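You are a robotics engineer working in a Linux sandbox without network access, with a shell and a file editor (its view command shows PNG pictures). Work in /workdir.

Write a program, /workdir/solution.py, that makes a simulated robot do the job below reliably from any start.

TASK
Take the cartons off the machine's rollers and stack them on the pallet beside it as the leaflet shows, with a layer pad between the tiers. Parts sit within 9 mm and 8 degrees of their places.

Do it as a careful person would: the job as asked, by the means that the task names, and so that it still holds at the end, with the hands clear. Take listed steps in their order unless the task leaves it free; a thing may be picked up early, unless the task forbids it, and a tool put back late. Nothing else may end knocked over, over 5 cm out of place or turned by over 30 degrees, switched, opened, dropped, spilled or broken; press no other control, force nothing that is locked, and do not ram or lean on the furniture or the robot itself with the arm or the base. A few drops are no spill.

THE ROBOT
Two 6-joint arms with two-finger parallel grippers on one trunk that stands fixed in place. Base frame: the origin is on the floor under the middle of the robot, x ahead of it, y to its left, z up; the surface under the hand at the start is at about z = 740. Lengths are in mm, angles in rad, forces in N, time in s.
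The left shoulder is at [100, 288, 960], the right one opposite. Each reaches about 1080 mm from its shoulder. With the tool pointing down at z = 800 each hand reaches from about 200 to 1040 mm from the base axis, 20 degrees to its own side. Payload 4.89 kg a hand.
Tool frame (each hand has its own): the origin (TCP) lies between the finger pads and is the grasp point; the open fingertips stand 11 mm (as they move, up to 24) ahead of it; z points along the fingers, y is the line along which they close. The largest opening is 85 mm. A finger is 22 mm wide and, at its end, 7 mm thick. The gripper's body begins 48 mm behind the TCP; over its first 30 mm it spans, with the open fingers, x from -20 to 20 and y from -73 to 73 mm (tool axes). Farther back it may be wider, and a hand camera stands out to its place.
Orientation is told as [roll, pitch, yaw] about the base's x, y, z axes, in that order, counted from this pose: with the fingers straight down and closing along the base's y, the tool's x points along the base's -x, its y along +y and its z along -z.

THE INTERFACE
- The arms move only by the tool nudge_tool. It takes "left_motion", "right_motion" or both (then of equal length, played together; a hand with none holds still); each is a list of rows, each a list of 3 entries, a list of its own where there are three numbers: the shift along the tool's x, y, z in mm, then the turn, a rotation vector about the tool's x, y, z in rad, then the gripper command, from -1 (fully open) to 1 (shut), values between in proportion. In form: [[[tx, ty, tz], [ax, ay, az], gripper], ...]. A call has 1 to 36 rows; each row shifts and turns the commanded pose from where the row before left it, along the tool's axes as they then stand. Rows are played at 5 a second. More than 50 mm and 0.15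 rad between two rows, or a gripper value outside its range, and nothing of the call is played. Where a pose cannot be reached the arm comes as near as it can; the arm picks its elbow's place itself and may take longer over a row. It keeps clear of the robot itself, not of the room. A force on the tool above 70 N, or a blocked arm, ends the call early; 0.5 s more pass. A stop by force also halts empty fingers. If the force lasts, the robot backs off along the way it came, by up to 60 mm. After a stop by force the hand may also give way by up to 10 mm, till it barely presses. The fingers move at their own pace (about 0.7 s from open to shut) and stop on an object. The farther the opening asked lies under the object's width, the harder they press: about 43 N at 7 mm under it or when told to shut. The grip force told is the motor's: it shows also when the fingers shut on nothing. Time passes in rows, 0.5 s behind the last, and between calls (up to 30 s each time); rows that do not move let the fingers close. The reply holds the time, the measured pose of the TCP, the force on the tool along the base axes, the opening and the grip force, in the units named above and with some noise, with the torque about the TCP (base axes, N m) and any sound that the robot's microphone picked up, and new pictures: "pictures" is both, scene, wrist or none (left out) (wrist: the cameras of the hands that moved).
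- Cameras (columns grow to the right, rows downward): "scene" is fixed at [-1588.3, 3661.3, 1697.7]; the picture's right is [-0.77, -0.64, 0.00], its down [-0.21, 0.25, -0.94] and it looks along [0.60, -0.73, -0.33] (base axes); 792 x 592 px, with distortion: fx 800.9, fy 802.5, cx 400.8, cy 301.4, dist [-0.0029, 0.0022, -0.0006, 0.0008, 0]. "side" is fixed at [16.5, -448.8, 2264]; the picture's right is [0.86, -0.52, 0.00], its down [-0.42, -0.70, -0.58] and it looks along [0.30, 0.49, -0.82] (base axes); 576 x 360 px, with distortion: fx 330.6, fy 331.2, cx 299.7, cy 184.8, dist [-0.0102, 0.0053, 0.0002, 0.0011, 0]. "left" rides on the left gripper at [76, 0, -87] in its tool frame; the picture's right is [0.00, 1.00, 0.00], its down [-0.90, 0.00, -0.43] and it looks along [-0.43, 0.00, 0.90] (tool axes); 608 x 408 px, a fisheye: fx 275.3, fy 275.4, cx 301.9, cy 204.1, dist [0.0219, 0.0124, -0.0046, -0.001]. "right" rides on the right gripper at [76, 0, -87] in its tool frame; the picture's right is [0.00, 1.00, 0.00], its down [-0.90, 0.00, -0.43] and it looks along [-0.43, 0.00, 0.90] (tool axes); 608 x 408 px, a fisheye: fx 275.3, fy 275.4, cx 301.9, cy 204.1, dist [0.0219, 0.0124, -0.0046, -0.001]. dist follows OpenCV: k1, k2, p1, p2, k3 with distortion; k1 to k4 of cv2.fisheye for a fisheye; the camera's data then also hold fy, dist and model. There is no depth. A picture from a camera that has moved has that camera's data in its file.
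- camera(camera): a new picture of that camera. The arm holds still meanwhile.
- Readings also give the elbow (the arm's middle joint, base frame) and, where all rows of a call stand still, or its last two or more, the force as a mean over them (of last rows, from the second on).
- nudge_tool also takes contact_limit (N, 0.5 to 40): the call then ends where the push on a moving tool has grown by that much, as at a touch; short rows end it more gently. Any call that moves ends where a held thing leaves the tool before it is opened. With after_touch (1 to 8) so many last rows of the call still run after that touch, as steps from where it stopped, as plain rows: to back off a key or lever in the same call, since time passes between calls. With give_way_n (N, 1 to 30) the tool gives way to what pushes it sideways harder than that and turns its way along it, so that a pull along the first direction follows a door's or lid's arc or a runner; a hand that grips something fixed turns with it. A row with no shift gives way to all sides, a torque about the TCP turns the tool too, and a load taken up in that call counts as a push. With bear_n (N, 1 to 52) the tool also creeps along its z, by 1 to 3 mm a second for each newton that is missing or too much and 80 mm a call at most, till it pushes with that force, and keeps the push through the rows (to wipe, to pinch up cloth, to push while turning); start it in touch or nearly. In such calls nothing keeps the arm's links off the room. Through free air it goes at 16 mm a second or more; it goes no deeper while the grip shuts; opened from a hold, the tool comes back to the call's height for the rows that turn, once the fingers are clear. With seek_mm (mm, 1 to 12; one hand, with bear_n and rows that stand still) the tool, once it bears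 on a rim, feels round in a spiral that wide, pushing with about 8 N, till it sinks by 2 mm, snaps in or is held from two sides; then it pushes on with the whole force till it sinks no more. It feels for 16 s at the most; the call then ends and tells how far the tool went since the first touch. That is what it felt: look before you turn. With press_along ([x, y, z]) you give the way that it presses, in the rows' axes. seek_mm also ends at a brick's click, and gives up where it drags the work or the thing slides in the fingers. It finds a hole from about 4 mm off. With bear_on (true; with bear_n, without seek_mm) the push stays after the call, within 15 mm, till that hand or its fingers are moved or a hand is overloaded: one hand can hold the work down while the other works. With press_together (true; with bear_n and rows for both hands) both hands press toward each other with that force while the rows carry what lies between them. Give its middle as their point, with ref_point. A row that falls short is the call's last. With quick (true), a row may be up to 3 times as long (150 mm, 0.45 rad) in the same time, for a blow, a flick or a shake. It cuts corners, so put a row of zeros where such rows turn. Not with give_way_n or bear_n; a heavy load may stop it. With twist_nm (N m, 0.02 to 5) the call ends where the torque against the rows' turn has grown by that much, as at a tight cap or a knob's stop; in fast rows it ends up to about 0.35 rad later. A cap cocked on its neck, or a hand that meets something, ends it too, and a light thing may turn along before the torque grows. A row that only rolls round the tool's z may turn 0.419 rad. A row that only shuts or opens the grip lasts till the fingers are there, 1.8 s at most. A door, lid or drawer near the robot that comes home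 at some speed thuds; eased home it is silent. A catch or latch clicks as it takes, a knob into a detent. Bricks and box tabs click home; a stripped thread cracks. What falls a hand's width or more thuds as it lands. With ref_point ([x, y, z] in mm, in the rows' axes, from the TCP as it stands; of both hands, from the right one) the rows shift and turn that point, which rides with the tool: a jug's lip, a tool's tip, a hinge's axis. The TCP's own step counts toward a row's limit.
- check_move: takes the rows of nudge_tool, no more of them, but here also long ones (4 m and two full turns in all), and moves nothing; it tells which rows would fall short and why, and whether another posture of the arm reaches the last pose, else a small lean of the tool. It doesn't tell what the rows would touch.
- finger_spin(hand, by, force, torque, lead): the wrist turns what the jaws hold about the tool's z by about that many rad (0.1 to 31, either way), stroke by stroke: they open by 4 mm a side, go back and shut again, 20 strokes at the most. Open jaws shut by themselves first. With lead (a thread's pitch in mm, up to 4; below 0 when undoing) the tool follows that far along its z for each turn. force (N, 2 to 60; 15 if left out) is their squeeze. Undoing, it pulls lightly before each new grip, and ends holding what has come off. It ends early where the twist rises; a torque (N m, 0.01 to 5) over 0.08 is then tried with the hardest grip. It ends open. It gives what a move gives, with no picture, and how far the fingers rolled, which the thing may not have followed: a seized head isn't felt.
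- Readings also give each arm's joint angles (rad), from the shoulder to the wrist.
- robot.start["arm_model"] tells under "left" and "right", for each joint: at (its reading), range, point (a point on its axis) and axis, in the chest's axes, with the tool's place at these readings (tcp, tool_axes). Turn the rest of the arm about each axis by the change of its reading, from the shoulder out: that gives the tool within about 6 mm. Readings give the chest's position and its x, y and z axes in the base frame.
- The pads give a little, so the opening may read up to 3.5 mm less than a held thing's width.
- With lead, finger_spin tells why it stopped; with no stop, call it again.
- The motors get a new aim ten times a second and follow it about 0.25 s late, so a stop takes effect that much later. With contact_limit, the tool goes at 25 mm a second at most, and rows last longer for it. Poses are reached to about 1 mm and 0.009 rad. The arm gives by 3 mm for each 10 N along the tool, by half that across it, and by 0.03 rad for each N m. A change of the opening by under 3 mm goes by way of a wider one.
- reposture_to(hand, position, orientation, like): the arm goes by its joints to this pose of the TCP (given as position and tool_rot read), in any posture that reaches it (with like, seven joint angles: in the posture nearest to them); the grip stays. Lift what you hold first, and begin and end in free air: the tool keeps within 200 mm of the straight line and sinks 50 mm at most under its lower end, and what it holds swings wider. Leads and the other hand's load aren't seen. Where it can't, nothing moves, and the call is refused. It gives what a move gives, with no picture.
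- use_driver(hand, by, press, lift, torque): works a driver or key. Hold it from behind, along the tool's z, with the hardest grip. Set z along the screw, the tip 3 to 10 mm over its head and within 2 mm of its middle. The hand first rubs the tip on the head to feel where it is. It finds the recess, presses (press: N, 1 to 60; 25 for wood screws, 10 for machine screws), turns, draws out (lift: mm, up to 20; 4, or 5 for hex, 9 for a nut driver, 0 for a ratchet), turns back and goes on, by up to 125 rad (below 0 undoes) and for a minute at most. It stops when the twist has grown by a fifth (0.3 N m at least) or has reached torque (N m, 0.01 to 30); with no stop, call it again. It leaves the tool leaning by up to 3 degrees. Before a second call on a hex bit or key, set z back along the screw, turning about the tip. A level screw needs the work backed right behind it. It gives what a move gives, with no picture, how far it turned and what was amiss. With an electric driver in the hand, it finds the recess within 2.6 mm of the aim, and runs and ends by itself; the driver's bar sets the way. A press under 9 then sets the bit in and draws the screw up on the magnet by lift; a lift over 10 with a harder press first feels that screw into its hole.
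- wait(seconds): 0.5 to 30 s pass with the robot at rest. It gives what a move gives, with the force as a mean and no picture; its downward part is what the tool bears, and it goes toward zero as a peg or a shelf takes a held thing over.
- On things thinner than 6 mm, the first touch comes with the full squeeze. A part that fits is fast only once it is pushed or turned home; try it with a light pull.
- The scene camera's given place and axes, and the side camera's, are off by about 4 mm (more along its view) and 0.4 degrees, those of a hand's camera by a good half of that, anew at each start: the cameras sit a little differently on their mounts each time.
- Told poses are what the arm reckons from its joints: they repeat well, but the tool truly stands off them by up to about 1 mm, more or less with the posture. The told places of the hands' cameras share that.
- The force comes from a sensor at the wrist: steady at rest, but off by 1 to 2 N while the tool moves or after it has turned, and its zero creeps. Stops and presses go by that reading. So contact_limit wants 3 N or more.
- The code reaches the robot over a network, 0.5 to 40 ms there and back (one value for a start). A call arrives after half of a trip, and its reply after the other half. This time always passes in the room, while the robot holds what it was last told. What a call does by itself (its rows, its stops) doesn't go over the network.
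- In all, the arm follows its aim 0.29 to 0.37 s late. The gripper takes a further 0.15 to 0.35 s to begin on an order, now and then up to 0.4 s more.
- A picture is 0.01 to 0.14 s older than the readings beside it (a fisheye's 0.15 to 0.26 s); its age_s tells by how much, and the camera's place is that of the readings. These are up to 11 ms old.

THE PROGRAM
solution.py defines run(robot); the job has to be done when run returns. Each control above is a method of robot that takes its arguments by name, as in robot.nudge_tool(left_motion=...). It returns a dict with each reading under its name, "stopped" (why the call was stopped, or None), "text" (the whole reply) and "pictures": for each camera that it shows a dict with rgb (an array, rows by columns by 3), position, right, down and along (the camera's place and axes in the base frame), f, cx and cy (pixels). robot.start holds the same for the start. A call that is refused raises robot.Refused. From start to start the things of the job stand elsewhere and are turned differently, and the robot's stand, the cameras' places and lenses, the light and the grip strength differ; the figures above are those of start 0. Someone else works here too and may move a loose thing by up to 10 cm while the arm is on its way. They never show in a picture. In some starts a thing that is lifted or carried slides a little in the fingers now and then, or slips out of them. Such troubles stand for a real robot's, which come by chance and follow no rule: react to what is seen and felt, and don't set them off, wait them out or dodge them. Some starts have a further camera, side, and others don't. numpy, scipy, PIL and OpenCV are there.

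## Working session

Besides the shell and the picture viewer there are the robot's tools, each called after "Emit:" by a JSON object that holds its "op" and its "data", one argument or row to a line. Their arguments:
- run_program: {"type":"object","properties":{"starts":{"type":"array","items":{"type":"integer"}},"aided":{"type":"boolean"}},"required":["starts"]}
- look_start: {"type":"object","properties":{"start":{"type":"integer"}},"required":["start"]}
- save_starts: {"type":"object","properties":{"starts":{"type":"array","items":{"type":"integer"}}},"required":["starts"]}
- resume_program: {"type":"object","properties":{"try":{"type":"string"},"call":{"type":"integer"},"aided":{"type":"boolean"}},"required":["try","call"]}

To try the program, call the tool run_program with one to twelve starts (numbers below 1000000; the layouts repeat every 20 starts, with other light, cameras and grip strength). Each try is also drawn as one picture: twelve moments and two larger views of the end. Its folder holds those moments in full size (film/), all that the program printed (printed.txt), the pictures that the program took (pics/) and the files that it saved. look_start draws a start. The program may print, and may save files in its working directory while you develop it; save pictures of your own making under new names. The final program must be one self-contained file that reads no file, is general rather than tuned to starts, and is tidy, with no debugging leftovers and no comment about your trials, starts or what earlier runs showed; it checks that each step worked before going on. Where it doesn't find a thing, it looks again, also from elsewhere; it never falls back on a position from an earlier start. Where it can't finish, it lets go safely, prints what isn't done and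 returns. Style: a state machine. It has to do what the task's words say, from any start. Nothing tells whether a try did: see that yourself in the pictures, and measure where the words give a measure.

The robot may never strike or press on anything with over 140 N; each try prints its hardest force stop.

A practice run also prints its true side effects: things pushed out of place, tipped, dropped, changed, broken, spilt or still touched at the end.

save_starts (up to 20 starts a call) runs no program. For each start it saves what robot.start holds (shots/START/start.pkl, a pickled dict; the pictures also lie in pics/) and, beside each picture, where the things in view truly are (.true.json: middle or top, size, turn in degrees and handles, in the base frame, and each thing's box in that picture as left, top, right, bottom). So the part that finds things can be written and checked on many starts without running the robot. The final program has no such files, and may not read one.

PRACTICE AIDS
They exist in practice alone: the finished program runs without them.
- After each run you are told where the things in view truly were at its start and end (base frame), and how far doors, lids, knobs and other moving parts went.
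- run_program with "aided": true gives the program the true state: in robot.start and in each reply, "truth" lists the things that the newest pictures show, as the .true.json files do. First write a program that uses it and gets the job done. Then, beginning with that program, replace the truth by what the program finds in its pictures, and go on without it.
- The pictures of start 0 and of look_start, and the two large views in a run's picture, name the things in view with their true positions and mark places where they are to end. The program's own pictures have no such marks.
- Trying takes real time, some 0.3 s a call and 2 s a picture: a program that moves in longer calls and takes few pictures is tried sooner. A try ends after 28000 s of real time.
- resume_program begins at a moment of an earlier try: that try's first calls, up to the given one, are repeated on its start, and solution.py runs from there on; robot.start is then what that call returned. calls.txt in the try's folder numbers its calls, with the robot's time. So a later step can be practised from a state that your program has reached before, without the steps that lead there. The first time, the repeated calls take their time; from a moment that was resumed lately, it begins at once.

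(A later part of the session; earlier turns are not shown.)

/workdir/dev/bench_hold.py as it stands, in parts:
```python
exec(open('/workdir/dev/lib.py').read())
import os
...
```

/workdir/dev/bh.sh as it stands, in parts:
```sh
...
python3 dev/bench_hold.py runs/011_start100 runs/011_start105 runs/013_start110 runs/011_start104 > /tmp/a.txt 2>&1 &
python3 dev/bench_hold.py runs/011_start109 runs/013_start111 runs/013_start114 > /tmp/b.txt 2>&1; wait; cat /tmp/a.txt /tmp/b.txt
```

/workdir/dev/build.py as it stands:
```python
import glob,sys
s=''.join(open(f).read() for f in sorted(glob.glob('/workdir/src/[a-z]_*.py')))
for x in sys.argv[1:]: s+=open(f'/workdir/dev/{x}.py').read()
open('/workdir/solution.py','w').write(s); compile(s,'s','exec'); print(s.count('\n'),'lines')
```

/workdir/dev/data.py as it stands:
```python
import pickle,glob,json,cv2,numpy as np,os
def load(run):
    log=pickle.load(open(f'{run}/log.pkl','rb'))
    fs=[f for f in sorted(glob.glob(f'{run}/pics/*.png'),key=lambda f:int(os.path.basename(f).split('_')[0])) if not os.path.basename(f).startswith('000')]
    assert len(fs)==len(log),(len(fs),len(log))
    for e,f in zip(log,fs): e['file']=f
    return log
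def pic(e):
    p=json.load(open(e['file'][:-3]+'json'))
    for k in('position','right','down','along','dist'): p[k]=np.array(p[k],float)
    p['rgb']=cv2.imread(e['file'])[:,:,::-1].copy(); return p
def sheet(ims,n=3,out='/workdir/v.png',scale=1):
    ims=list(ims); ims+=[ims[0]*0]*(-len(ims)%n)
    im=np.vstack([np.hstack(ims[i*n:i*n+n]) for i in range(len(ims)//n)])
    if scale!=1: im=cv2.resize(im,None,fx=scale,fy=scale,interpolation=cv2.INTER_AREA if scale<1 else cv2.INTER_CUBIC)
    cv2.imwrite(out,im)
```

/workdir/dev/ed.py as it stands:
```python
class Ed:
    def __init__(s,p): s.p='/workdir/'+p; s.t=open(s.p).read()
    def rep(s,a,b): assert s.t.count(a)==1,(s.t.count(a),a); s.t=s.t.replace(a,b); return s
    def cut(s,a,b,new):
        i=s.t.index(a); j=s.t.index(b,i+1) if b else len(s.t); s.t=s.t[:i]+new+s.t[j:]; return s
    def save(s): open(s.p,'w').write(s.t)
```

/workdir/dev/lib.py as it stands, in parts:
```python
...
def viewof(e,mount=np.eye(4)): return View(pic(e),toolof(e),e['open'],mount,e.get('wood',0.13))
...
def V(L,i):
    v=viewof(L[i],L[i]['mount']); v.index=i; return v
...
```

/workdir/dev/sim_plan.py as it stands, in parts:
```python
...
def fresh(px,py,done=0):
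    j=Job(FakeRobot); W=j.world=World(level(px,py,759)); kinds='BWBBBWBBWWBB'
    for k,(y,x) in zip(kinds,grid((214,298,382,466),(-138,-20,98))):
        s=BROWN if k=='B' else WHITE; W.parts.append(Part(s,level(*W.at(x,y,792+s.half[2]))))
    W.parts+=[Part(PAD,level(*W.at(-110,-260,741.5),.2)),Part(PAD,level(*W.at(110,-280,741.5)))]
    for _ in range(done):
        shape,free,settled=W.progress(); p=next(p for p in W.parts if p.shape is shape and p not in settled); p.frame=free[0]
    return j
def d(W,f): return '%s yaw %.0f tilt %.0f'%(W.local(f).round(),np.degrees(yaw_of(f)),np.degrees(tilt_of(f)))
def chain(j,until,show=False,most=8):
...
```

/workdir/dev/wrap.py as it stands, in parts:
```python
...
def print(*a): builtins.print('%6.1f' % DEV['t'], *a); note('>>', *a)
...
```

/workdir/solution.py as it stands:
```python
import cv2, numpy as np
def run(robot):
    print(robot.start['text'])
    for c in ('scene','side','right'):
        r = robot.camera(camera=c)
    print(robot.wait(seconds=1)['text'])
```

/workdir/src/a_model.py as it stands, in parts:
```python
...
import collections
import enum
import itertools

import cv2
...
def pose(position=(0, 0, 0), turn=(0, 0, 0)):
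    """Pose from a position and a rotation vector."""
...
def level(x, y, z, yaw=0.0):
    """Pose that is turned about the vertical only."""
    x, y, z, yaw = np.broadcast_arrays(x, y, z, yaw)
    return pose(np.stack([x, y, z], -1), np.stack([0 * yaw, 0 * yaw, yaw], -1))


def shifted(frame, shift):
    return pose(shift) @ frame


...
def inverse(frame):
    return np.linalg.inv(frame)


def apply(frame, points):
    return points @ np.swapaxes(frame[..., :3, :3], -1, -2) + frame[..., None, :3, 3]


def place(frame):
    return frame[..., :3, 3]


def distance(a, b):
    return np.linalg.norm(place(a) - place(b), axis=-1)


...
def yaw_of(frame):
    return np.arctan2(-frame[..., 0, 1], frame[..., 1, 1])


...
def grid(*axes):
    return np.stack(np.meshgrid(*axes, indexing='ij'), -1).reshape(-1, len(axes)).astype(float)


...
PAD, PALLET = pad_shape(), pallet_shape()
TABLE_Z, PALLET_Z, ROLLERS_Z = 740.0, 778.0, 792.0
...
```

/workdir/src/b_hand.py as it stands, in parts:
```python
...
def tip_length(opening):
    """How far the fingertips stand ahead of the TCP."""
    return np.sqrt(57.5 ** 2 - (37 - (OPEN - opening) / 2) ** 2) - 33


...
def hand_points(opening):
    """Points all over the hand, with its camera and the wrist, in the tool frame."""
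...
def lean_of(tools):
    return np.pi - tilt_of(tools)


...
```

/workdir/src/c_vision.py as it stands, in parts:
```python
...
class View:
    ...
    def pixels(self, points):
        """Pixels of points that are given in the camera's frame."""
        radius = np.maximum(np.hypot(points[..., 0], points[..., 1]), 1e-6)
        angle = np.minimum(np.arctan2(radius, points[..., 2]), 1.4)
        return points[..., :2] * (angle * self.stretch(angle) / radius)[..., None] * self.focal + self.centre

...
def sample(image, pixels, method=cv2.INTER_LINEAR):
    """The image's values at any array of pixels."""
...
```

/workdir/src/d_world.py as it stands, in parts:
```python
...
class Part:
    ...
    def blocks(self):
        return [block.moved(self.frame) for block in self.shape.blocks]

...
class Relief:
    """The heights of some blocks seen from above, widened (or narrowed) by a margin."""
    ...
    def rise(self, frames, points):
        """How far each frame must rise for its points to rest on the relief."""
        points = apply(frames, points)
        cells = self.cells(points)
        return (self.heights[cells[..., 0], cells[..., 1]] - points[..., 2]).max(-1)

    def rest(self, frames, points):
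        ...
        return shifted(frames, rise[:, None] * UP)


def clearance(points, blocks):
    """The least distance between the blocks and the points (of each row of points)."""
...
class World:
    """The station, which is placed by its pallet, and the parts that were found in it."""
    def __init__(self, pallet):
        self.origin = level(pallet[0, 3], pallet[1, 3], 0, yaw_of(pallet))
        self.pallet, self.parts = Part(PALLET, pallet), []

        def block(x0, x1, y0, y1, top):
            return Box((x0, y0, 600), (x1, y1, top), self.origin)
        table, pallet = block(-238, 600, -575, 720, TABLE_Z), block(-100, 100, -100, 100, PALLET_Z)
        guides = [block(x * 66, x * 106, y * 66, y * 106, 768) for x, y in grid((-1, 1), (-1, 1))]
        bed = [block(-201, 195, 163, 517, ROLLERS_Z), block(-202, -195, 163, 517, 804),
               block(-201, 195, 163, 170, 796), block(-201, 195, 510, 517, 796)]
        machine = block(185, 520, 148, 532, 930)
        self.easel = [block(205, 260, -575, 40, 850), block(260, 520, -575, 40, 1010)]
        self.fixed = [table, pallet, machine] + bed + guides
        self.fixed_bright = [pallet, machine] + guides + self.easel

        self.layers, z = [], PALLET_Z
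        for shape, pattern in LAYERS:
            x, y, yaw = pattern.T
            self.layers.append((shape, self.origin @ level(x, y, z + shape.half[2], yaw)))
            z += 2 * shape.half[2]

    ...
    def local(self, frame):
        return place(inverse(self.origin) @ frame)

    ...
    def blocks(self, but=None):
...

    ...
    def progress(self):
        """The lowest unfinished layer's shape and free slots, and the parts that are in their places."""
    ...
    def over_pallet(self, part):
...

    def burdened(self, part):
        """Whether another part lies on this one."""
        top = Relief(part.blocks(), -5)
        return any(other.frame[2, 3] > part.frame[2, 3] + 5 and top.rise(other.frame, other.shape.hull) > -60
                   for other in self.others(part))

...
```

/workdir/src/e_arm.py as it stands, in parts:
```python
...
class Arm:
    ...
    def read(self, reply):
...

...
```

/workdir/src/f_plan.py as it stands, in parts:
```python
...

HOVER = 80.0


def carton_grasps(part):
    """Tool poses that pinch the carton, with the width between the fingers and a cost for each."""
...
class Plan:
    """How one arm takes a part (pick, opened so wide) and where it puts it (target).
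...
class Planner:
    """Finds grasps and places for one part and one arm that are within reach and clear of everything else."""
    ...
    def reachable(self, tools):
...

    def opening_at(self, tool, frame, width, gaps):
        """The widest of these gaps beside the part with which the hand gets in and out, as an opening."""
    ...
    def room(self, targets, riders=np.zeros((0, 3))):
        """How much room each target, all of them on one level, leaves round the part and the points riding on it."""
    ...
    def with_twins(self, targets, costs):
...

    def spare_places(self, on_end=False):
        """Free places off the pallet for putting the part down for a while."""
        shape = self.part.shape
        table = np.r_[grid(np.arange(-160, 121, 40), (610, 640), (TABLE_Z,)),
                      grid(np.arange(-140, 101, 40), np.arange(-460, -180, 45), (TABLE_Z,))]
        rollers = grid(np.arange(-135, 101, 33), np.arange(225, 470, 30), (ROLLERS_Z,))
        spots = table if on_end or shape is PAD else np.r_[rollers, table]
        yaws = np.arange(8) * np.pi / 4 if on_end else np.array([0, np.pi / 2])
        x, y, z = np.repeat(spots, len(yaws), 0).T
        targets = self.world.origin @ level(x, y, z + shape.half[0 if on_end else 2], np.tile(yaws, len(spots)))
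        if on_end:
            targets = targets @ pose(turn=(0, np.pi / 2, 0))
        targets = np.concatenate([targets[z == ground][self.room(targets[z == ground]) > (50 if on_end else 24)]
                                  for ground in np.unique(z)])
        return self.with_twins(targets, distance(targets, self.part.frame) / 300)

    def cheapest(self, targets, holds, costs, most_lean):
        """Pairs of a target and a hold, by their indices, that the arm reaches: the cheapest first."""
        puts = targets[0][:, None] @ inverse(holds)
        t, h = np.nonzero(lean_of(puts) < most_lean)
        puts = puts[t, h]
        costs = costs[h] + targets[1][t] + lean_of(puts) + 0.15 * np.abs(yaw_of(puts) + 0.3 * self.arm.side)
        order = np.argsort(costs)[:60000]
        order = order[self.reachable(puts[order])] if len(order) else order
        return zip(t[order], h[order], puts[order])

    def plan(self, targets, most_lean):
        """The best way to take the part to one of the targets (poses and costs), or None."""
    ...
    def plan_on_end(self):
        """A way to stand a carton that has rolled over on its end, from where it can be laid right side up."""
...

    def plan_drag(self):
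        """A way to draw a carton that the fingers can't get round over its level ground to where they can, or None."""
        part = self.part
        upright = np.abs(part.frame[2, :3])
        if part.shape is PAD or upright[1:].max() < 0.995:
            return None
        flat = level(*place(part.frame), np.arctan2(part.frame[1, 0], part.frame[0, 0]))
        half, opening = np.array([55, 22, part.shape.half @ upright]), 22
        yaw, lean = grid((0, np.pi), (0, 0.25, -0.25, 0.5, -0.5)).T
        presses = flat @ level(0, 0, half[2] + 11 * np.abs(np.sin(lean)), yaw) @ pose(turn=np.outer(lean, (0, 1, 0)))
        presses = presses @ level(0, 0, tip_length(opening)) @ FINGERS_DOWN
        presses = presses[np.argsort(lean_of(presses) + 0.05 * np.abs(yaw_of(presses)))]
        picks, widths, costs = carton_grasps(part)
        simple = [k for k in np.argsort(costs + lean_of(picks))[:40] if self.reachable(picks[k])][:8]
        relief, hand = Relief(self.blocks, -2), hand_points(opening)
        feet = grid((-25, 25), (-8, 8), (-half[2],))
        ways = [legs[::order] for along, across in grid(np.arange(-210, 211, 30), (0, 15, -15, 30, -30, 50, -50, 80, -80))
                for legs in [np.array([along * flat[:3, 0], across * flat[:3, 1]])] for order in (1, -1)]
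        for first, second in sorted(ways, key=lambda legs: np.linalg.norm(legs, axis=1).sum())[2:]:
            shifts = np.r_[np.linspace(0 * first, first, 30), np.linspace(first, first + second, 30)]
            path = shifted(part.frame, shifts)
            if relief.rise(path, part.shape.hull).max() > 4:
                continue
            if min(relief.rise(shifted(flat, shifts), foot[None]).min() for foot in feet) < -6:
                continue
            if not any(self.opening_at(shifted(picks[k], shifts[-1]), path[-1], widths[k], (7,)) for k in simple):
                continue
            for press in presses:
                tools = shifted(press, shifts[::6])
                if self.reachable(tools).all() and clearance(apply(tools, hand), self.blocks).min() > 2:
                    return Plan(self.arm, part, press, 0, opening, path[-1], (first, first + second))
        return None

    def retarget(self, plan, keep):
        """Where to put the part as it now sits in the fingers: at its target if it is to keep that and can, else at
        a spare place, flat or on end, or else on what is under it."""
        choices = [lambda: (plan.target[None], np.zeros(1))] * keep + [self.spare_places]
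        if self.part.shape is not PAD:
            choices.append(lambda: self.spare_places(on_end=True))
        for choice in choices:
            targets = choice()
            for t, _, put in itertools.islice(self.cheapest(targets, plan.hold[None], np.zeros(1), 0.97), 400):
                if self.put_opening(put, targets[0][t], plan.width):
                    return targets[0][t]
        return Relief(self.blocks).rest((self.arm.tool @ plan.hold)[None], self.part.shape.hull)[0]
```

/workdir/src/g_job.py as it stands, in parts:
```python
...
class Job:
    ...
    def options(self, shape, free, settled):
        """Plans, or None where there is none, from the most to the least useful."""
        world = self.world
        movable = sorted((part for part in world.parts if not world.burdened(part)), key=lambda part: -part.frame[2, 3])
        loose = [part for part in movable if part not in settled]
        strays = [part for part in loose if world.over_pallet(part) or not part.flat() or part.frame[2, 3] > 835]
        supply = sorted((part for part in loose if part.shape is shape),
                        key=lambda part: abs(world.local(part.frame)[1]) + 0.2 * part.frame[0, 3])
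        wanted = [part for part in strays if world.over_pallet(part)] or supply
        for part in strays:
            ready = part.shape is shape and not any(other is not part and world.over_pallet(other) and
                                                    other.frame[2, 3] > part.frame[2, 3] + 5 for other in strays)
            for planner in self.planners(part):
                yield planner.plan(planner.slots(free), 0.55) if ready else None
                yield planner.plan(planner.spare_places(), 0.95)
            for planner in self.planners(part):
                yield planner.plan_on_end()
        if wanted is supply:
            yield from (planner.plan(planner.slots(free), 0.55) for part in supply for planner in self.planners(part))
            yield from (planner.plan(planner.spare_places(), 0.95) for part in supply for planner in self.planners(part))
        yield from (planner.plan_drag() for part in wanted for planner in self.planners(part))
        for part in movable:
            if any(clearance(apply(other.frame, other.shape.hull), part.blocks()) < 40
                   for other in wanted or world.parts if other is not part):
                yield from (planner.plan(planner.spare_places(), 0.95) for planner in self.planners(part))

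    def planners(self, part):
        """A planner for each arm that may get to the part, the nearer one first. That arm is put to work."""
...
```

```bash
cd /workdir && cat > dev/scenarios.py <<'EOF'
exec(open('/workdir/dev/sim_plan.py').read())
R=lambda a,b=0: pose(turn=(0,b,0))@pose(turn=(a,0,0))
H=np.pi/2
cases={
 'flat gap':(6,(-20,134),0.0,R(0)), 'side gap':(11,(30,134),0.0,R(H)), 'upside gap':(7,(30,134),0.0,R(np.pi)), 'flat gap early':(1,(0,128),0.0,R(0)),
 'beside0':(1,(-138,298+50.5),0.0,R(0)), 'beside3':(0,(98,298-53),0.0,R(0)), 'beside mid':(0,(-20,298+52),0.0,R(0)),'rail':(5,(-20,196),0.0,R(H)),
 'front':(12,(-135,0),1.57,R(H)), 'behind':(12,(135,-20),1.57,R(-H)), 'right':(12,(0,-135),0.1,R(np.pi)), 'right flat':(12,(0,-127),0.0,R(0)),
 'front flat':(9,(-127,0),H,R(0)), 'behind flat':(7,(127,0),H,R(0))}
px,py=[(735,-132),(535,18),(535,-132),(735,18),(635,-32)][int(sys.argv[1])]
for name,(done,xy,yaw,rot) in cases.items():
    if len(sys.argv)>2 and name not in sys.argv[2:]: continue
    j=fresh(px,py,done); W=j.world; shape,free,settled=W.progress()
    if shape is PAD: shape=BROWN
    cand=[p for p in W.parts if p.shape is shape and p not in settled]
    p=min(cand,key=lambda p:np.linalg.norm(W.local(p.frame)[:2]-(xy[0],xy[1]+(30 if xy[1]>300 else -30)))) if 'beside' in name else cand[0]
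    if 'beside' in name: p=min([q for q in W.parts if q.shape is not PAD],key=lambda p:np.linalg.norm(W.local(p.frame)[:2]-(xy[0],xy[1]+(30 if xy[1]>300 else -30))))
    p.lost=True
    p.frame=Relief(W.blocks(),-2).rest((level(*W.at(*xy,0),yaw)@rot)[None],0.97*p.shape.hull)[0]; p.frame[2,3]+=0.7; p.lost=False
    where=d(W,p.frame); ok,out=chain(j,14,most=24)
    print(name,where,ok,len(out)-(14-done),'extra',flush=True)
    for l in out:
        if 'drag' in l or not ok or len(sys.argv)>2: print('     ',l,flush=True)
EOF
sed -i 's/j=Job(FakeRobot); W=j.world=World(level(px,py,759));/j=Job(FakeRobot); W=j.world=World(level(px,py,759)); j.left.move_in(py); j.right.move_in(py);/' dev/sim_plan.py
export OMP_NUM_THREADS=1; (timeout 550 python3 dev/scenarios.py 0 > /tmp/a.txt 2>&1 & timeout 550 python3 dev/scenarios.py 1 > /tmp/b.txt 2>&1; wait); cat /tmp/a.txt; echo; cat /tmp/b.txt
```

```text
flat gap [-20. 134. 764.] yaw -0 tilt 0 True 1 extra
      left drag [-20. 134. 764.] yaw -0 tilt 0 lean 0.00 0.00 -> [-170.  104.  764.] yaw -0 tilt 0 9s
side gap [ 30. 134. 765.] yaw -0 tilt 90 False 0 extra
      left take [ 98. 382. 812.] yaw -0 tilt 0 lean 0.15 0.15 -> [-27. -57. 900.] yaw -0 tilt 0 1s
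      left take [-138.  466.  812.] yaw -0 tilt 0 lean 0.00 0.00 -> [-57.  27. 900.] yaw -90 tilt 0 1s
      NONE 3s
upside gap [ 30. 134. 764.] yaw -180 tilt 180 True 3 extra
      left drag [ 30. 134. 764.] yaw -180 tilt 180 lean 0.25 0.25 -> [-180.  104.  764.] yaw -180 tilt 180 2s
flat gap early [  0. 128. 764.] yaw -0 tilt 0 False -11 extra
      left take [-20. 214. 812.] yaw -0 tilt 0 lean 0.00 0.00 -> [-40. 610. 760.] yaw -0 tilt 0 6s
      NONE 5s
beside0 [-138.  348.  816.] yaw -0 tilt 0 True 1 extra
      left drag [-138.  298.  816.] yaw -0 tilt 0 lean 0.00 0.00 -> [-138.  268.  816.] yaw -0 tilt 0 9s
beside3 [ 98. 245. 816.] yaw -0 tilt 0 True 1 extra
      left drag [ 98. 245. 816.] yaw -0 tilt 0 lean 0.00 0.00 -> [ 98. 215. 816.] yaw -0 tilt 0 3s
beside mid [-20. 350. 816.] yaw -0 tilt 0 True 1 extra
      left drag [-20. 298. 816.] yaw -0 tilt 0 lean 0.00 0.00 -> [-110.  298.  816.] yaw -0 tilt 0 9s
rail [-20. 196. 857.] yaw -0 tilt 90 True 2 extra
front [-135.    0.  765.] yaw 90 tilt 90 False 0 extra
      left take [-138.  466.  812.] yaw -0 tilt 0 lean 0.00 0.00 -> [-57.  27. 900.] yaw -90 tilt 0 5s
      NONE 22s
behind [135. -20. 765.] yaw 90 tilt 90 False 0 extra
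      left take [-138.  466.  812.] yaw -0 tilt 0 lean 0.00 0.00 -> [-57.  27. 900.] yaw -90 tilt 0 2s
      NONE 6s
right [   0. -135.  760.] yaw -174 tilt 180 False -1 extra
      NONE 7s
right flat [   0. -127.  760.] yaw -0 tilt 0 False -1 extra
      NONE 9s
Traceback (most recent call last):
  File "/workdir/dev/scenarios.py", line 15, in <module>
    p=min(cand,key=lambda p:np.linalg.norm(W.local(p.frame)[:2]-(xy[0],xy[1]+(30 if xy[1]>300 else -30)))) if 'beside' in name else cand[0]
                                                                                                                                    ~~~~^^^
IndexError: list index out of range

flat gap [-20. 134. 764.] yaw -0 tilt 0 True 1 extra
      left drag [-20. 134. 764.] yaw -0 tilt 0 lean 0.00 0.00 -> [-170.  104.  764.] yaw -0 tilt 0 10s
side gap [ 30. 134. 765.] yaw -0 tilt 90 False 0 extra
      left take [ 98. 382. 812.] yaw -0 tilt 0 lean 0.00 0.00 -> [-27. -57. 900.] yaw -0 tilt 0 1s
      left take [-138.  466.  812.] yaw -0 tilt 0 lean 0.00 0.00 -> [-57.  27. 900.] yaw -90 tilt 0 1s
      NONE 3s
upside gap [ 30. 134. 764.] yaw -180 tilt 180 True 4 extra
      left drag [ 30. 134. 764.] yaw -180 tilt 180 lean 0.25 0.25 -> [-180.  104.  764.] yaw -180 tilt 180 2s
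      left drag [-180.  104.  764.] yaw -180 tilt 180 lean 0.00 0.00 -> [-180.   89.  764.] yaw -180 tilt 180 2s
flat gap early [  0. 128. 764.] yaw -0 tilt 0 True 1 extra
      left drag [  0. 128. 764.] yaw -0 tilt 0 lean 0.00 0.00 -> [-180.  113.  764.] yaw -0 tilt 0 7s
beside0 [-138.  348.  816.] yaw -0 tilt 0 True 1 extra
      left drag [-138.  298.  816.] yaw -0 tilt 0 lean 0.00 0.00 -> [-138.  268.  816.] yaw -0 tilt 0 4s
beside3 [ 98. 245. 816.] yaw -0 tilt 0 True 1 extra
      left drag [ 98. 245. 816.] yaw -0 tilt 0 lean 0.00 0.00 -> [ 98. 215. 816.] yaw -0 tilt 0 4s
beside mid [-20. 350. 816.] yaw -0 tilt 0 True 1 extra
      left drag [-20. 298. 816.] yaw -0 tilt 0 lean 0.00 0.00 -> [-110.  298.  816.] yaw -0 tilt 0 6s
rail [-20. 196. 857.] yaw -0 tilt 90 True 2 extra
front [-135.    0.  765.] yaw 90 tilt 90 False 0 extra
      left take [-138.  466.  812.] yaw -0 tilt 0 lean 0.00 0.00 -> [-57.  27. 900.] yaw -90 tilt 0 6s
      NONE 25s
behind [135. -20. 765.] yaw 90 tilt 90 False 0 extra
      left take [-138.  466.  812.] yaw -0 tilt 0 lean 0.00 0.00 -> [-57.  27. 900.] yaw -90 tilt 0 4s
      NONE 13s
right [   0. -135.  760.] yaw -174 tilt 180 False -1 extra
      NONE 11s
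right flat [   0. -127.  760.] yaw -0 tilt 0 False -1 extra
      NONE 14s
Traceback (most recent call last):
  File "/workdir/dev/scenarios.py", line 15, in <module>
    p=min(cand,key=lambda p:np.linalg.norm(W.local(p.frame)[:2]-(xy[0],xy[1]+(30 if xy[1]>300 else -30)))) if 'beside' in name else cand[0]
                                                                                                                                    ~~~~^^^
IndexError: list index out of range
```

```bash
cd /workdir && cat > /tmp/t4.py <<'EOF'
exec(open('/workdir/dev/lib.py').read())
L=load('runs/013_start114'); ims=[]
for i in (1,3,7,9):
    v=V(L,i); v=viewof(L[i],L[20]['mount'] if L[i]['hand']=='left' else L[35]['mount']); W=World(L[20]['pallet'])
    x,y=np.meshgrid(np.arange(-170,170,.5),np.arange(-170,170,.5),indexing='ij')
    P=apply(inverse(v.frame)@W.origin,np.stack([x,y,0*x+745],-1).reshape(-1,3))
    im=sample(v.rgb,v.pixels(P)).reshape(x.shape+(3,))[::-1,::-1,::-1].astype(np.uint8).copy()
    for k in range(-160,161,20):
        c=int((170-k)*2); cv2.line(im,(c,0),(c,12),(0,0,255)); cv2.line(im,(0,c),(12,c),(0,0,255)); cv2.putText(im,str(k),(14,c+4),0,.35,(0,0,255)); cv2.putText(im,str(k),(c-12,24),0,.35,(0,0,255))
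    ims.append(im)
sheet(ims,2)
EOF
OMP_NUM_THREADS=1 python3 /tmp/t4.py
```

```text
(no output)
```

View /workdir/v.png

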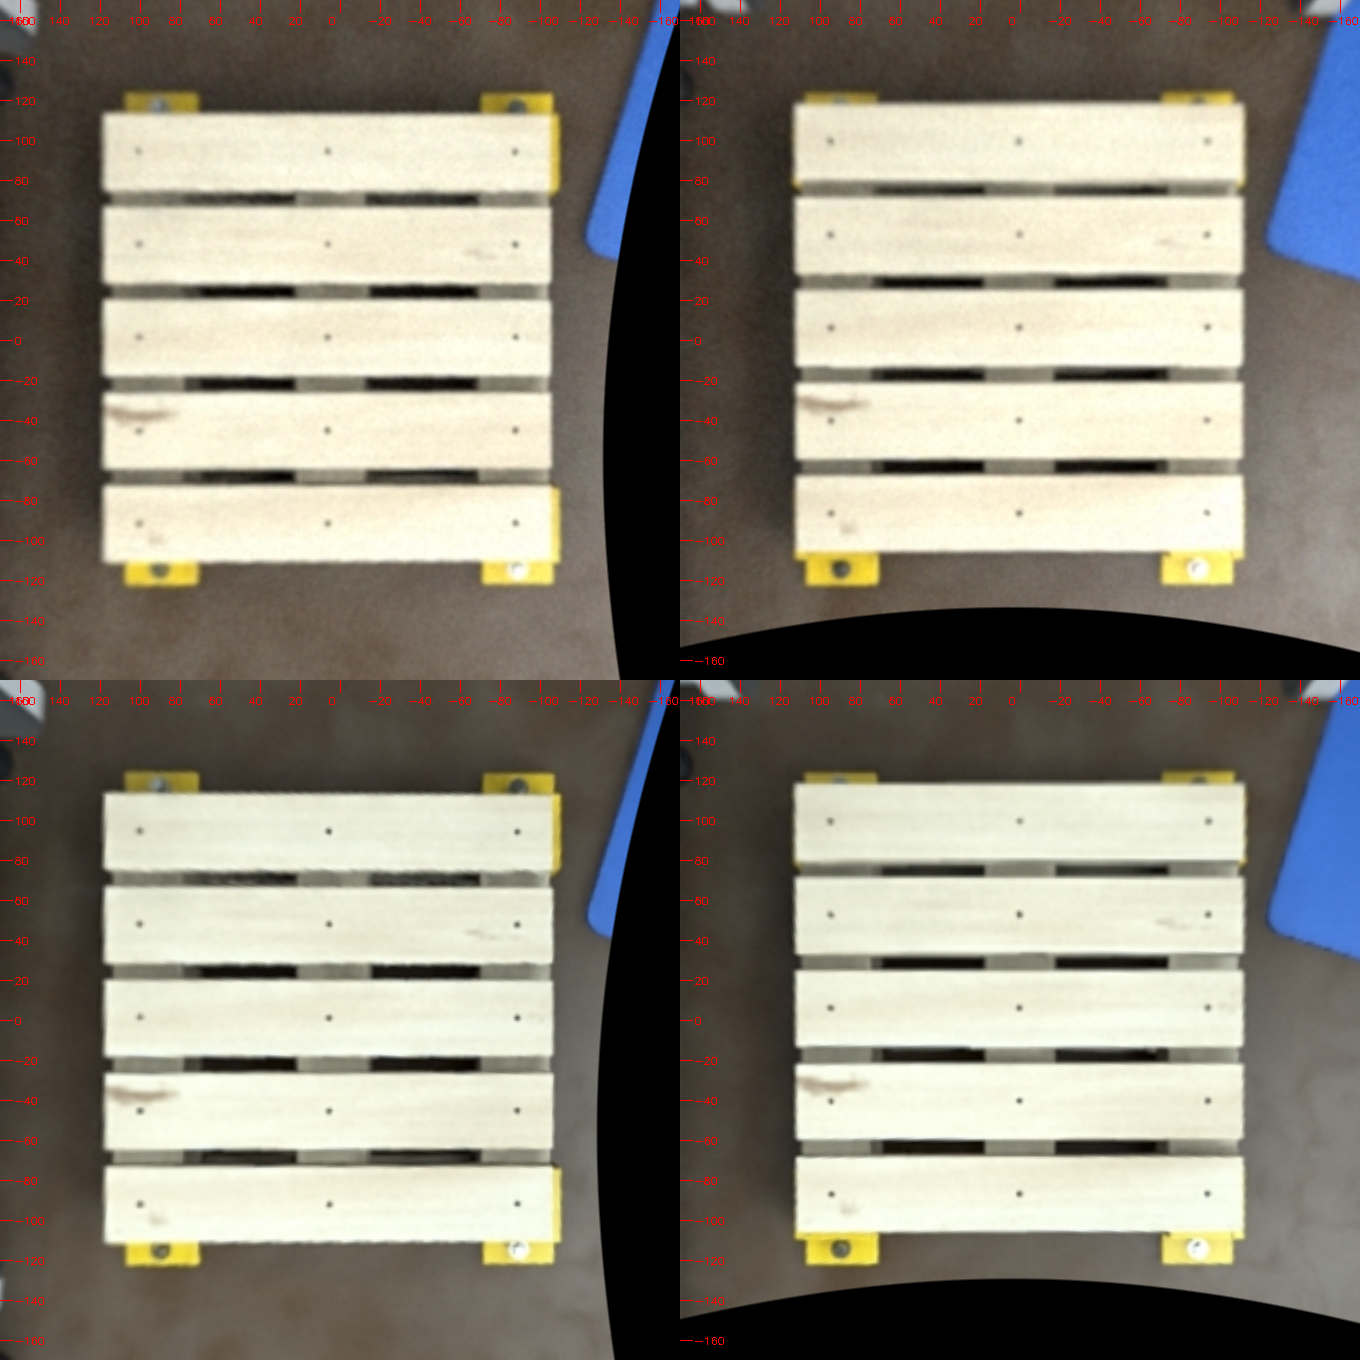

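```bash
cd /workdir && python3 - <<'EOF'
exec(open('dev/ed.py').read())
e=Ed('src/d_world.py')
e.rep("""        guides = [block(x * 66, x * 106, y * 66, y * 106, 768) for x, y in grid((-1, 1), (-1, 1))]
""","""        guides = [block(x * 70, x * reach, y * 70, y * 106, top)
                  for x, y in grid((-1, 1), (-1, 1)) for reach, top in ((106, 768), (123, 745))]
""")
e.rep('''    def burdened(self, part):''','''    def stray(self, part):
        """Whether a part that is not in the stack lies where it is in the way, or would be hard to take later."""
        by_pallet = part.shape is not PAD and np.abs(self.local(part.frame)[:2]).max() < 175
        return by_pallet or self.over_pallet(part) or not part.flat() or part.frame[2, 3] > 835

    def burdened(self, part):''')
e.save()
e=Ed('src/f_plan.py')
e.rep("grid(np.arange(-140, 101, 40), np.arange(-460, -180, 45), (TABLE_Z,))","grid(np.arange(-140, 101, 40), np.arange(-440, -200, 45), (TABLE_Z,))")
e.cut("    def plan_drag(self):","    def retarget(",'''    def plan_drag(self):
        """A way to draw a carton that the fingers can't get round over its level ground to where they can, or None."""
        part = self.part
        upright = np.abs(part.frame[2, :3])
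        if part.shape is PAD or upright[1:].max() < 0.995:
            return None
        flat = level(*place(part.frame), np.arctan2(part.frame[1, 0], part.frame[0, 0]))
        top = part.shape.half @ upright
        presses, hand = self.presses(flat @ level(0, 0, top)), hand_points(PRESS_OPENING)
        picks, widths, costs = carton_grasps(part)
        simple = [k for k in np.argsort(costs + lean_of(picks))[:40] if self.reachable(picks[k])][:8]
        relief, feet = Relief(self.blocks, -2), grid((-25, 25), (-8, 8), (-top,))
        ways = [np.array([along * flat[:3, 0], across * flat[:3, 1]])[::order] for along, across, order
                in grid(np.arange(-210, 211, 30), (0, 7, -7, 15, -15, 30, -30, 50, -50), (1, -1)).astype(int)]
        for first, second in sorted(ways, key=lambda legs: np.linalg.norm(legs, axis=1).sum())[2:]:
            shifts = np.r_[np.linspace(0 * first, first, 30), np.linspace(first, first + second, 30)]
            path = shifted(part.frame, shifts)
            if relief.rise(path[np.linalg.norm(shifts, axis=1) > 5], part.shape.hull).max() > 3:
                continue
            if min(relief.rise(shifted(flat, shifts), foot[None]).min() for foot in feet) < -6:
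                continue
            if not any(self.opening_at(shifted(picks[k], shifts[-1]), path[-1], widths[k], (7,)) for k in simple):
                continue
            for press, spot in presses:
                tools = shifted(press, shifts[::6])
                trailing = spot @ np.outer(flat[:3, 1], flat[:3, 1]) @ shifts[-1] < 1
                if trailing and self.reachable(tools).all() and clearance(apply(tools, hand), self.blocks).min() > 3:
                    return Plan(self.arm, part, press, 0, PRESS_OPENING, path[-1], (first, first + second))
        return None

    def presses(self, top):
        """Tool poses with both fingertips on a carton's top, the most upright first, and the spot that they bear on.

        The spot lies off the middle, so that there is one on the trailing side for each way: then nothing tips.
        """
        yaw, lean, offset = grid(np.arange(4) * np.pi / 2, (0, 0.25, -0.25, 0.5, -0.5, 0.7, -0.7), (-10, 10)).T
        spots = top @ level(0, 0, 0, yaw) @ level(offset, 0, 0)
        tools = spots @ pose(turn=np.outer(lean, (0, 1, 0))) @ level(-11 * np.sign(lean), 0, tip_length(PRESS_OPENING))
        tools = tools @ FINGERS_DOWN
        order = np.argsort(lean_of(tools) + 0.05 * np.abs(yaw_of(tools)))
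        return list(zip(tools[order], (place(spots) - place(top))[order]))

''')
e.rep("HOVER = 80.0\n","HOVER = 80.0\nPRESS_OPENING = 18.0\n")
e.save()
e=Ed('src/g_job.py')
e.rep("strays = [part for part in loose if world.over_pallet(part) or not part.flat() or part.frame[2, 3] > 835]","strays = [part for part in loose if world.stray(part)]")
e.rep("""            for planner in self.planners(part):
                yield planner.plan_on_end()
""","""            yield from (planner.plan_on_end() for planner in self.planners(part))
            yield from (planner.plan_drag() for planner in self.planners(part))
""")
e.rep("""        yield from (planner.plan_drag() for part in wanted for planner in self.planners(part))
""","""            yield from (planner.plan_drag() for part in supply for planner in self.planners(part))
""")
e.save()
Ed('dev/scenarios.py').rep("'front flat':(9,","'front flat':(8,").save()
EOF
export OMP_NUM_THREADS=1; (timeout 570 python3 dev/scenarios.py 0 > /tmp/a.txt 2>&1 & timeout 570 python3 dev/scenarios.py 1 > /tmp/b.txt 2>&1; wait); cat /tmp/a.txt; echo; cat /tmp/b.txt
```

```text
flat gap [-20. 134. 764.] yaw -0 tilt 0 True 1 extra
      left drag [-20. 134. 764.] yaw -0 tilt 0 lean 0.00 0.00 -> [-200.   84.  764.] yaw -0 tilt 0 9s
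side gap [ 30. 134. 765.] yaw -0 tilt 90 True 3 extra
      left drag [ 30. 134. 765.] yaw -0 tilt 90 lean 0.00 0.00 -> [-180.  104.  765.] yaw -0 tilt 90 3s
upside gap [ 30. 134. 764.] yaw -180 tilt 180 True 3 extra
      left drag [ 30. 134. 764.] yaw -180 tilt 180 lean 0.00 0.00 -> [-180.  104.  764.] yaw -180 tilt 180 2s
flat gap early [  0. 128. 764.] yaw -0 tilt 0 False -11 extra
      left take [-20. 214. 812.] yaw -0 tilt 0 lean 0.00 0.00 -> [-40. 610. 760.] yaw -0 tilt 0 7s
      NONE 6s
beside0 [-138.  348.  816.] yaw -0 tilt 0 True 1 extra
      left drag [-138.  298.  816.] yaw -0 tilt 0 lean 0.00 0.00 -> [-138.  268.  816.] yaw -0 tilt 0 9s
beside3 [ 98. 245. 816.] yaw -0 tilt 0 True 1 extra
      left drag [ 98. 245. 816.] yaw -0 tilt 0 lean 0.00 0.00 -> [ 98. 215. 816.] yaw -0 tilt 0 3s
beside mid [-20. 350. 816.] yaw -0 tilt 0 True 1 extra
      left drag [-20. 298. 816.] yaw -0 tilt 0 lean 0.00 0.00 -> [-110.  298.  816.] yaw -0 tilt 0 8s
rail [-20. 196. 857.] yaw -0 tilt 90 True 2 extra
front [-135.    0.  765.] yaw 90 tilt 90 True 3 extra
      left drag [-135.    0.  765.] yaw 90 tilt 90 lean 0.00 0.00 -> [-165.    0.  765.] yaw 90 tilt 90 5s
behind [135. -20. 770.] yaw 90 tilt 90 False 0 extra
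      left take [-138.  466.  812.] yaw -0 tilt 0 lean 0.00 0.00 -> [-57.  27. 900.] yaw -90 tilt 0 13s
      NONE 26s
right [   0. -135.  760.] yaw -174 tilt 180 True 3 extra
      right drag [   0. -135.  760.] yaw -174 tilt 180 lean 0.25 0.25 -> [   3. -165.  760.] yaw -174 tilt 180 2s
right flat [   0. -127.  760.] yaw -0 tilt 0 True 1 extra
      right drag [   0. -127.  760.] yaw -0 tilt 0 lean 0.50 0.50 -> [   0. -157.  760.] yaw -0 tilt 0 7s
front flat [-127.    0.  764.] yaw 90 tilt 0 True 1 extra
      left drag [-127.    0.  764.] yaw 90 tilt 0 lean 0.00 0.00 -> [-157.    0.  764.] yaw 90 tilt 0 18s
behind flat [127.   0. 764.] yaw 90 tilt 0 True 1 extra
      right drag [127.   0. 764.] yaw 90 tilt 0 lean 0.00 0.00 -> [157.  60. 764.] yaw 90 tilt 0 11s

flat gap [-20. 134. 764.] yaw -0 tilt 0 True 1 extra
      left drag [-20. 134. 764.] yaw -0 tilt 0 lean 0.00 0.00 -> [-200.   84.  764.] yaw -0 tilt 0 11s
side gap [ 30. 134. 765.] yaw -0 tilt 90 False 21 extra
      left drag [ 30. 134. 765.] yaw -0 tilt 90 lean 0.00 0.00 -> [-180.  104.  765.] yaw -0 tilt 90 3s
      left drag [-180.  104.  765.] yaw -0 tilt 90 lean 0.00 0.00 -> [-180.  111.  765.] yaw -0 tilt 90 1s
      left drag [-180.  111.  765.] yaw -0 tilt 90 lean 0.00 0.00 -> [-180.  118.  765.] yaw -0 tilt 90 2s
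      left drag [-180.  118.  765.] yaw -0 tilt 90 lean 0.00 0.00 -> [-180.  111.  765.] yaw -0 tilt 90 2s
      left drag [-180.  111.  765.] yaw -0 tilt 90 lean 0.00 0.00 -> [-180.  118.  765.] yaw -0 tilt 90 2s
      left drag [-180.  118.  765.] yaw -0 tilt 90 lean 0.00 0.00 -> [-180.  111.  765.] yaw -0 tilt 90 2s
      left drag [-180.  111.  765.] yaw -0 tilt 90 lean 0.00 0.00 -> [-180.  118.  765.] yaw -0 tilt 90 2s
      left drag [-180.  118.  765.] yaw -0 tilt 90 lean 0.00 0.00 -> [-180.  111.  765.] yaw -0 tilt 90 2s
      left drag [-180.  111.  765.] yaw -0 tilt 90 lean 0.00 0.00 -> [-180.  118.  765.] yaw -0 tilt 90 2s
      left drag [-180.  118.  765.] yaw -0 tilt 90 lean 0.00 0.00 -> [-180.  111.  765.] yaw -0 tilt 90 2s
      left drag [-180.  111.  765.] yaw -0 tilt 90 lean 0.00 0.00 -> [-180.  118.  765.] yaw -0 tilt 90 2s
      left drag [-180.  118.  765.] yaw -0 tilt 90 lean 0.00 0.00 -> [-180.  111.  765.] yaw -0 tilt 90 2s
      left drag [-180.  111.  765.] yaw -0 tilt 90 lean 0.00 0.00 -> [-180.  118.  765.] yaw -0 tilt 90 2s
      left drag [-180.  118.  765.] yaw -0 tilt 90 lean 0.00 0.00 -> [-180.  111.  765.] yaw -0 tilt 90 2s
      left drag [-180.  111.  765.] yaw -0 tilt 90 lean 0.00 0.00 -> [-180.  118.  765.] yaw -0 tilt 90 2s
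      left drag [-180.  118.  765.] yaw -0 tilt 90 lean 0.00 0.00 -> [-180.  111.  765.] yaw -0 tilt 90 2s
      left drag [-180.  111.  765.] yaw -0 tilt 90 lean 0.00 0.00 -> [-180.  118.  765.] yaw -0 tilt 90 2s
      left drag [-180.  118.  765.] yaw -0 tilt 90 lean 0.00 0.00 -> [-180.  111.  765.] yaw -0 tilt 90 2s
      left drag [-180.  111.  765.] yaw -0 tilt 90 lean 0.00 0.00 -> [-180.  118.  765.] yaw -0 tilt 90 2s
      left drag [-180.  118.  765.] yaw -0 tilt 90 lean 0.00 0.00 -> [-180.  111.  765.] yaw -0 tilt 90 2s
      left drag [-180.  111.  765.] yaw -0 tilt 90 lean 0.00 0.00 -> [-180.  118.  765.] yaw -0 tilt 90 2s
      left drag [-180.  118.  765.] yaw -0 tilt 90 lean 0.00 0.00 -> [-180.  111.  765.] yaw -0 tilt 90 2s
      left drag [-180.  111.  765.] yaw -0 tilt 90 lean 0.00 0.00 -> [-180.  118.  765.] yaw -0 tilt 90 2s
      left drag [-180.  118.  765.] yaw -0 tilt 90 lean 0.00 0.00 -> [-180.  111.  765.] yaw -0 tilt 90 2s
upside gap [ 30. 134. 764.] yaw -180 tilt 180 False 17 extra
      left drag [ 30. 134. 764.] yaw -180 tilt 180 lean 0.00 0.00 -> [-180.  104.  764.] yaw -180 tilt 180 2s
      left drag [-180.  104.  764.] yaw -180 tilt 180 lean 0.00 0.00 -> [-180.  111.  764.] yaw -180 tilt 180 2s
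      left drag [-180.  111.  764.] yaw -180 tilt 180 lean 0.00 0.00 -> [-180.  104.  764.] yaw -180 tilt 180 2s
      left drag [-180.  104.  764.] yaw -180 tilt 180 lean 0.00 0.00 -> [-180.  111.  764.] yaw -180 tilt 180 2s
      left drag [-180.  111.  764.] yaw -180 tilt 180 lean 0.00 0.00 -> [-180.  104.  764.] yaw -180 tilt 180 2s
      left drag [-180.  104.  764.] yaw -180 tilt 180 lean 0.00 0.00 -> [-180.  111.  764.] yaw -180 tilt 180 2s
      left drag [-180.  111.  764.] yaw -180 tilt 180 lean 0.00 0.00 -> [-180.  104.  764.] yaw -180 tilt 180 2s
      left drag [-180.  104.  764.] yaw -180 tilt 180 lean 0.00 0.00 -> [-180.  111.  764.] yaw -180 tilt 180 2s
      left drag [-180.  111.  764.] yaw -180 tilt 180 lean 0.00 0.00 -> [-180.  104.  764.] yaw -180 tilt 180 2s
      left drag [-180.  104.  764.] yaw -180 tilt 180 lean 0.00 0.00 -> [-180.  111.  764.] yaw -180 tilt 180 2s
      left drag [-180.  111.  764.] yaw -180 tilt 180 lean 0.00 0.00 -> [-180.  104.  764.] yaw -180 tilt 180 2s
      left drag [-180.  104.  764.] yaw -180 tilt 180 lean 0.00 0.00 -> [-180.  111.  764.] yaw -180 tilt 180 2s
      left drag [-180.  111.  764.] yaw -180 tilt 180 lean 0.00 0.00 -> [-180.  104.  764.] yaw -180 tilt 180 2s
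      left drag [-180.  104.  764.] yaw -180 tilt 180 lean 0.00 0.00 -> [-180.  111.  764.] yaw -180 tilt 180 2s
      left drag [-180.  111.  764.] yaw -180 tilt 180 lean 0.00 0.00 -> [-180.  104.  764.] yaw -180 tilt 180 2s
      left drag [-180.  104.  764.] yaw -180 tilt 180 lean 0.00 0.00 -> [-180.  111.  764.] yaw -180 tilt 180 2s
      left drag [-180.  111.  764.] yaw -180 tilt 180 lean 0.00 0.00 -> [-180.  104.  764.] yaw -180 tilt 180 2s
      left drag [-180.  104.  764.] yaw -180 tilt 180 lean 0.00 0.00 -> [-180.  111.  764.] yaw -180 tilt 180 2s
      left drag [-180.  111.  764.] yaw -180 tilt 180 lean 0.00 0.00 -> [-180.  104.  764.] yaw -180 tilt 180 2s
      left drag [-180.  104.  764.] yaw -180 tilt 180 lean 0.00 0.00 -> [-180.  111.  764.] yaw -180 tilt 180 2s
      left drag [-180.  111.  764.] yaw -180 tilt 180 lean 0.00 0.00 -> [-180.  104.  764.] yaw -180 tilt 180 2s
      left drag [-180.  104.  764.] yaw -180 tilt 180 lean 0.00 0.00 -> [-180.  111.  764.] yaw -180 tilt 180 2s
      left drag [-180.  111.  764.] yaw -180 tilt 180 lean 0.00 0.00 -> [-180.  104.  764.] yaw -180 tilt 180 2s
      left drag [-180.  104.  764.] yaw -180 tilt 180 lean 0.00 0.00 -> [-180.  111.  764.] yaw -180 tilt 180 2s
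flat gap early [  0. 128. 764.] yaw -0 tilt 0 True 1 extra
      left drag [  0. 128. 764.] yaw -0 tilt 0 lean 0.00 0.00 -> [-180.  113.  764.] yaw -0 tilt 0 8s
beside0 [-138.  348.  816.] yaw -0 tilt 0 True 1 extra
      left drag [-138.  298.  816.] yaw -0 tilt 0 lean 0.00 0.00 -> [-138.  268.  816.] yaw -0 tilt 0 4s
beside3 [ 98. 245. 816.] yaw -0 tilt 0 True 1 extra
      left drag [ 98. 245. 816.] yaw -0 tilt 0 lean 0.00 0.00 -> [ 98. 215. 816.] yaw -0 tilt 0 5s
beside mid [-20. 350. 816.] yaw -0 tilt 0 True 1 extra
      left drag [-20. 298. 816.] yaw -0 tilt 0 lean 0.00 0.00 -> [-110.  298.  816.] yaw -0 tilt 0 6s
rail [-20. 196. 857.] yaw -0 tilt 90 True 2 extra
front [-135.    0.  765.] yaw 90 tilt 90 True 3 extra
      left drag [-135.    0.  765.] yaw 90 tilt 90 lean 0.00 0.00 -> [-165.    0.  765.] yaw 90 tilt 90 6s
behind [135. -20. 770.] yaw 90 tilt 90 False 0 extra
      left take [-138.  466.  812.] yaw -0 tilt 0 lean 0.00 0.00 -> [-57.  27. 900.] yaw -90 tilt 0 32s
      NONE 60s
right [   0. -135.  760.] yaw -174 tilt 180 True 3 extra
      right drag [   0. -135.  760.] yaw -174 tilt 180 lean 0.25 0.25 -> [   3. -165.  760.] yaw -174 tilt 180 3s
right flat [   0. -127.  760.] yaw -0 tilt 0 True 1 extra
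      right drag [   0. -127.  760.] yaw -0 tilt 0 lean 0.50 0.50 -> [   0. -157.  760.] yaw -0 tilt 0 11s
front flat [-127.    0.  764.] yaw 90 tilt 0 True 1 extra
      left drag [-127.    0.  764.] yaw 90 tilt 0 lean 0.00 0.00 -> [-157.    0.  764.] yaw 90 tilt 0 19s
behind flat [127.   0. 764.] yaw 90 tilt 0 True 1 extra
      left drag [127.   0. 764.] yaw 90 tilt 0 lean 0.00 0.00 -> [157.  60. 764.] yaw 90 tilt 0 20s
```

```bash
cd /workdir && python3 - <<'EOF'
exec(open('dev/ed.py').read())
e=Ed('src/f_plan.py')
e.cut("    def spare_places(self","    def cheapest(",'''    def spare_places(self, roll=0.0, on_end=False):
        """Free places off the pallet for putting the part down for a while: right side up, rolled, or on its end."""
        shape = self.part.shape
        attitude = pose(turn=(0, np.pi / 2, 0) if on_end else (roll, 0, 0))
        table = np.r_[grid(np.arange(-160, 121, 40), (610, 640), (TABLE_Z,)),
                      grid(np.arange(-140, 101, 40), np.arange(-440, -200, 45), (TABLE_Z,))]
        rollers = grid(np.arange(-135, 101, 33), np.arange(225, 470, 30), (ROLLERS_Z,))
        spots = table if on_end or shape is PAD else np.r_[rollers, table]
        yaws = np.arange(8) * np.pi / 4 if on_end else np.array([0, np.pi / 2])
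        x, y, z = np.repeat(spots, len(yaws), 0).T
        targets = level(x, y, z + shape.half @ np.abs(attitude[2, :3]), np.tile(yaws, len(spots)))
        targets = self.world.origin @ targets @ attitude
        targets = np.concatenate([targets[z == ground][self.room(targets[z == ground]) > (50 if on_end or roll else 24)]
                                  for ground in np.unique(z)])
        return self.with_twins(targets, distance(targets, self.part.frame) / 300)

''')
e.rep('''    def plan_drag(self):''','''    def plan_aside(self):
        """A way to bring a carton that has rolled over, just as it lies, to where the hand can lean as it likes."""
        roll = np.pi / 2 * np.rint(np.arctan2(*self.part.frame[2, 1:3]) / (np.pi / 2))
        if self.part.shape is PAD or roll == 0:
            return None
        targets, _ = self.spare_places(roll)
        targets = targets[distance(targets, self.part.frame) > 80]
        return self.plan((targets, distance(targets, pose((580, 330 * self.arm.side, 800))) / 100), 0.95)

    def plan_drag(self):''')
e.cut("        relief, feet = Relief","            for press, spot in presses:",'''        relief, feet = Relief(self.blocks, -2), grid((-25, 25), (-8, 8), (-top,))

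        @functools.cache
        def graspable(along, across):
            shift = flat[:3, :2] @ (along, across)
            return any(self.opening_at(shifted(picks[k], shift), shifted(part.frame, shift), widths[k], (7,))
                       for k in simple)
        if graspable(0, 0):
            return None
        ways = grid((0, 7, -7, 20, -20), np.arange(-210, 211, 30), (0, 15, -15, 30, -30, 50, -50))
        for first, along, last in sorted(ways.tolist(), key=lambda way: np.abs(way) @ (1.2, 1, 1))[1:]:
            corners = np.array([(0, 0), (0, first), (along, first), (along, first + last)]) @ flat[:3, :2].T
            shifts = np.linspace(corners[:-1], corners[1:], 20, axis=1).reshape(-1, 3)
            path = shifted(part.frame, shifts)
            if (relief.rise(path[np.linalg.norm(shifts, axis=1) > 5], part.shape.hull).max() > 3
                    or min(relief.rise(shifted(flat, shifts), foot[None]).min() for foot in feet) < -9
                    or not graspable(along, first + last)):
                continue
''')
e.rep("path[-1], (first, first + second))","path[-1], list(corners[1:]))")
e.save()
Ed('src/a_model.py').rep("import enum\n","import enum\nimport functools\n").save()
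e=Ed('src/g_job.py')
e.rep("""            yield from (planner.plan_on_end() for planner in self.planners(part))
            yield from (planner.plan_drag() for planner in self.planners(part))
""","""            for method in (Planner.plan_on_end, Planner.plan_aside, Planner.plan_drag):
                yield from map(method, self.planners(part))
""")
e.rep("""            yield from (planner.plan_drag() for part in supply""","""            yield from (planner.plan_drag() for part in supply""")
e.save()
Ed('dev/scenarios.py').rep("most=24)","most=20-done)").save()
EOF
export OMP_NUM_THREADS=1; (for k in 0 1; do timeout 1500 python3 dev/scenarios.py $k > /tmp/sc$k.txt 2>&1; done; for k in 2 3; do timeout 1500 python3 dev/scenarios.py $k > /tmp/sc$k.txt 2>&1; done ) > /dev/null 2>&1 &
cd /workdir; python3 dev/build.py wrap withleaf
```

```text
1765 lines
```

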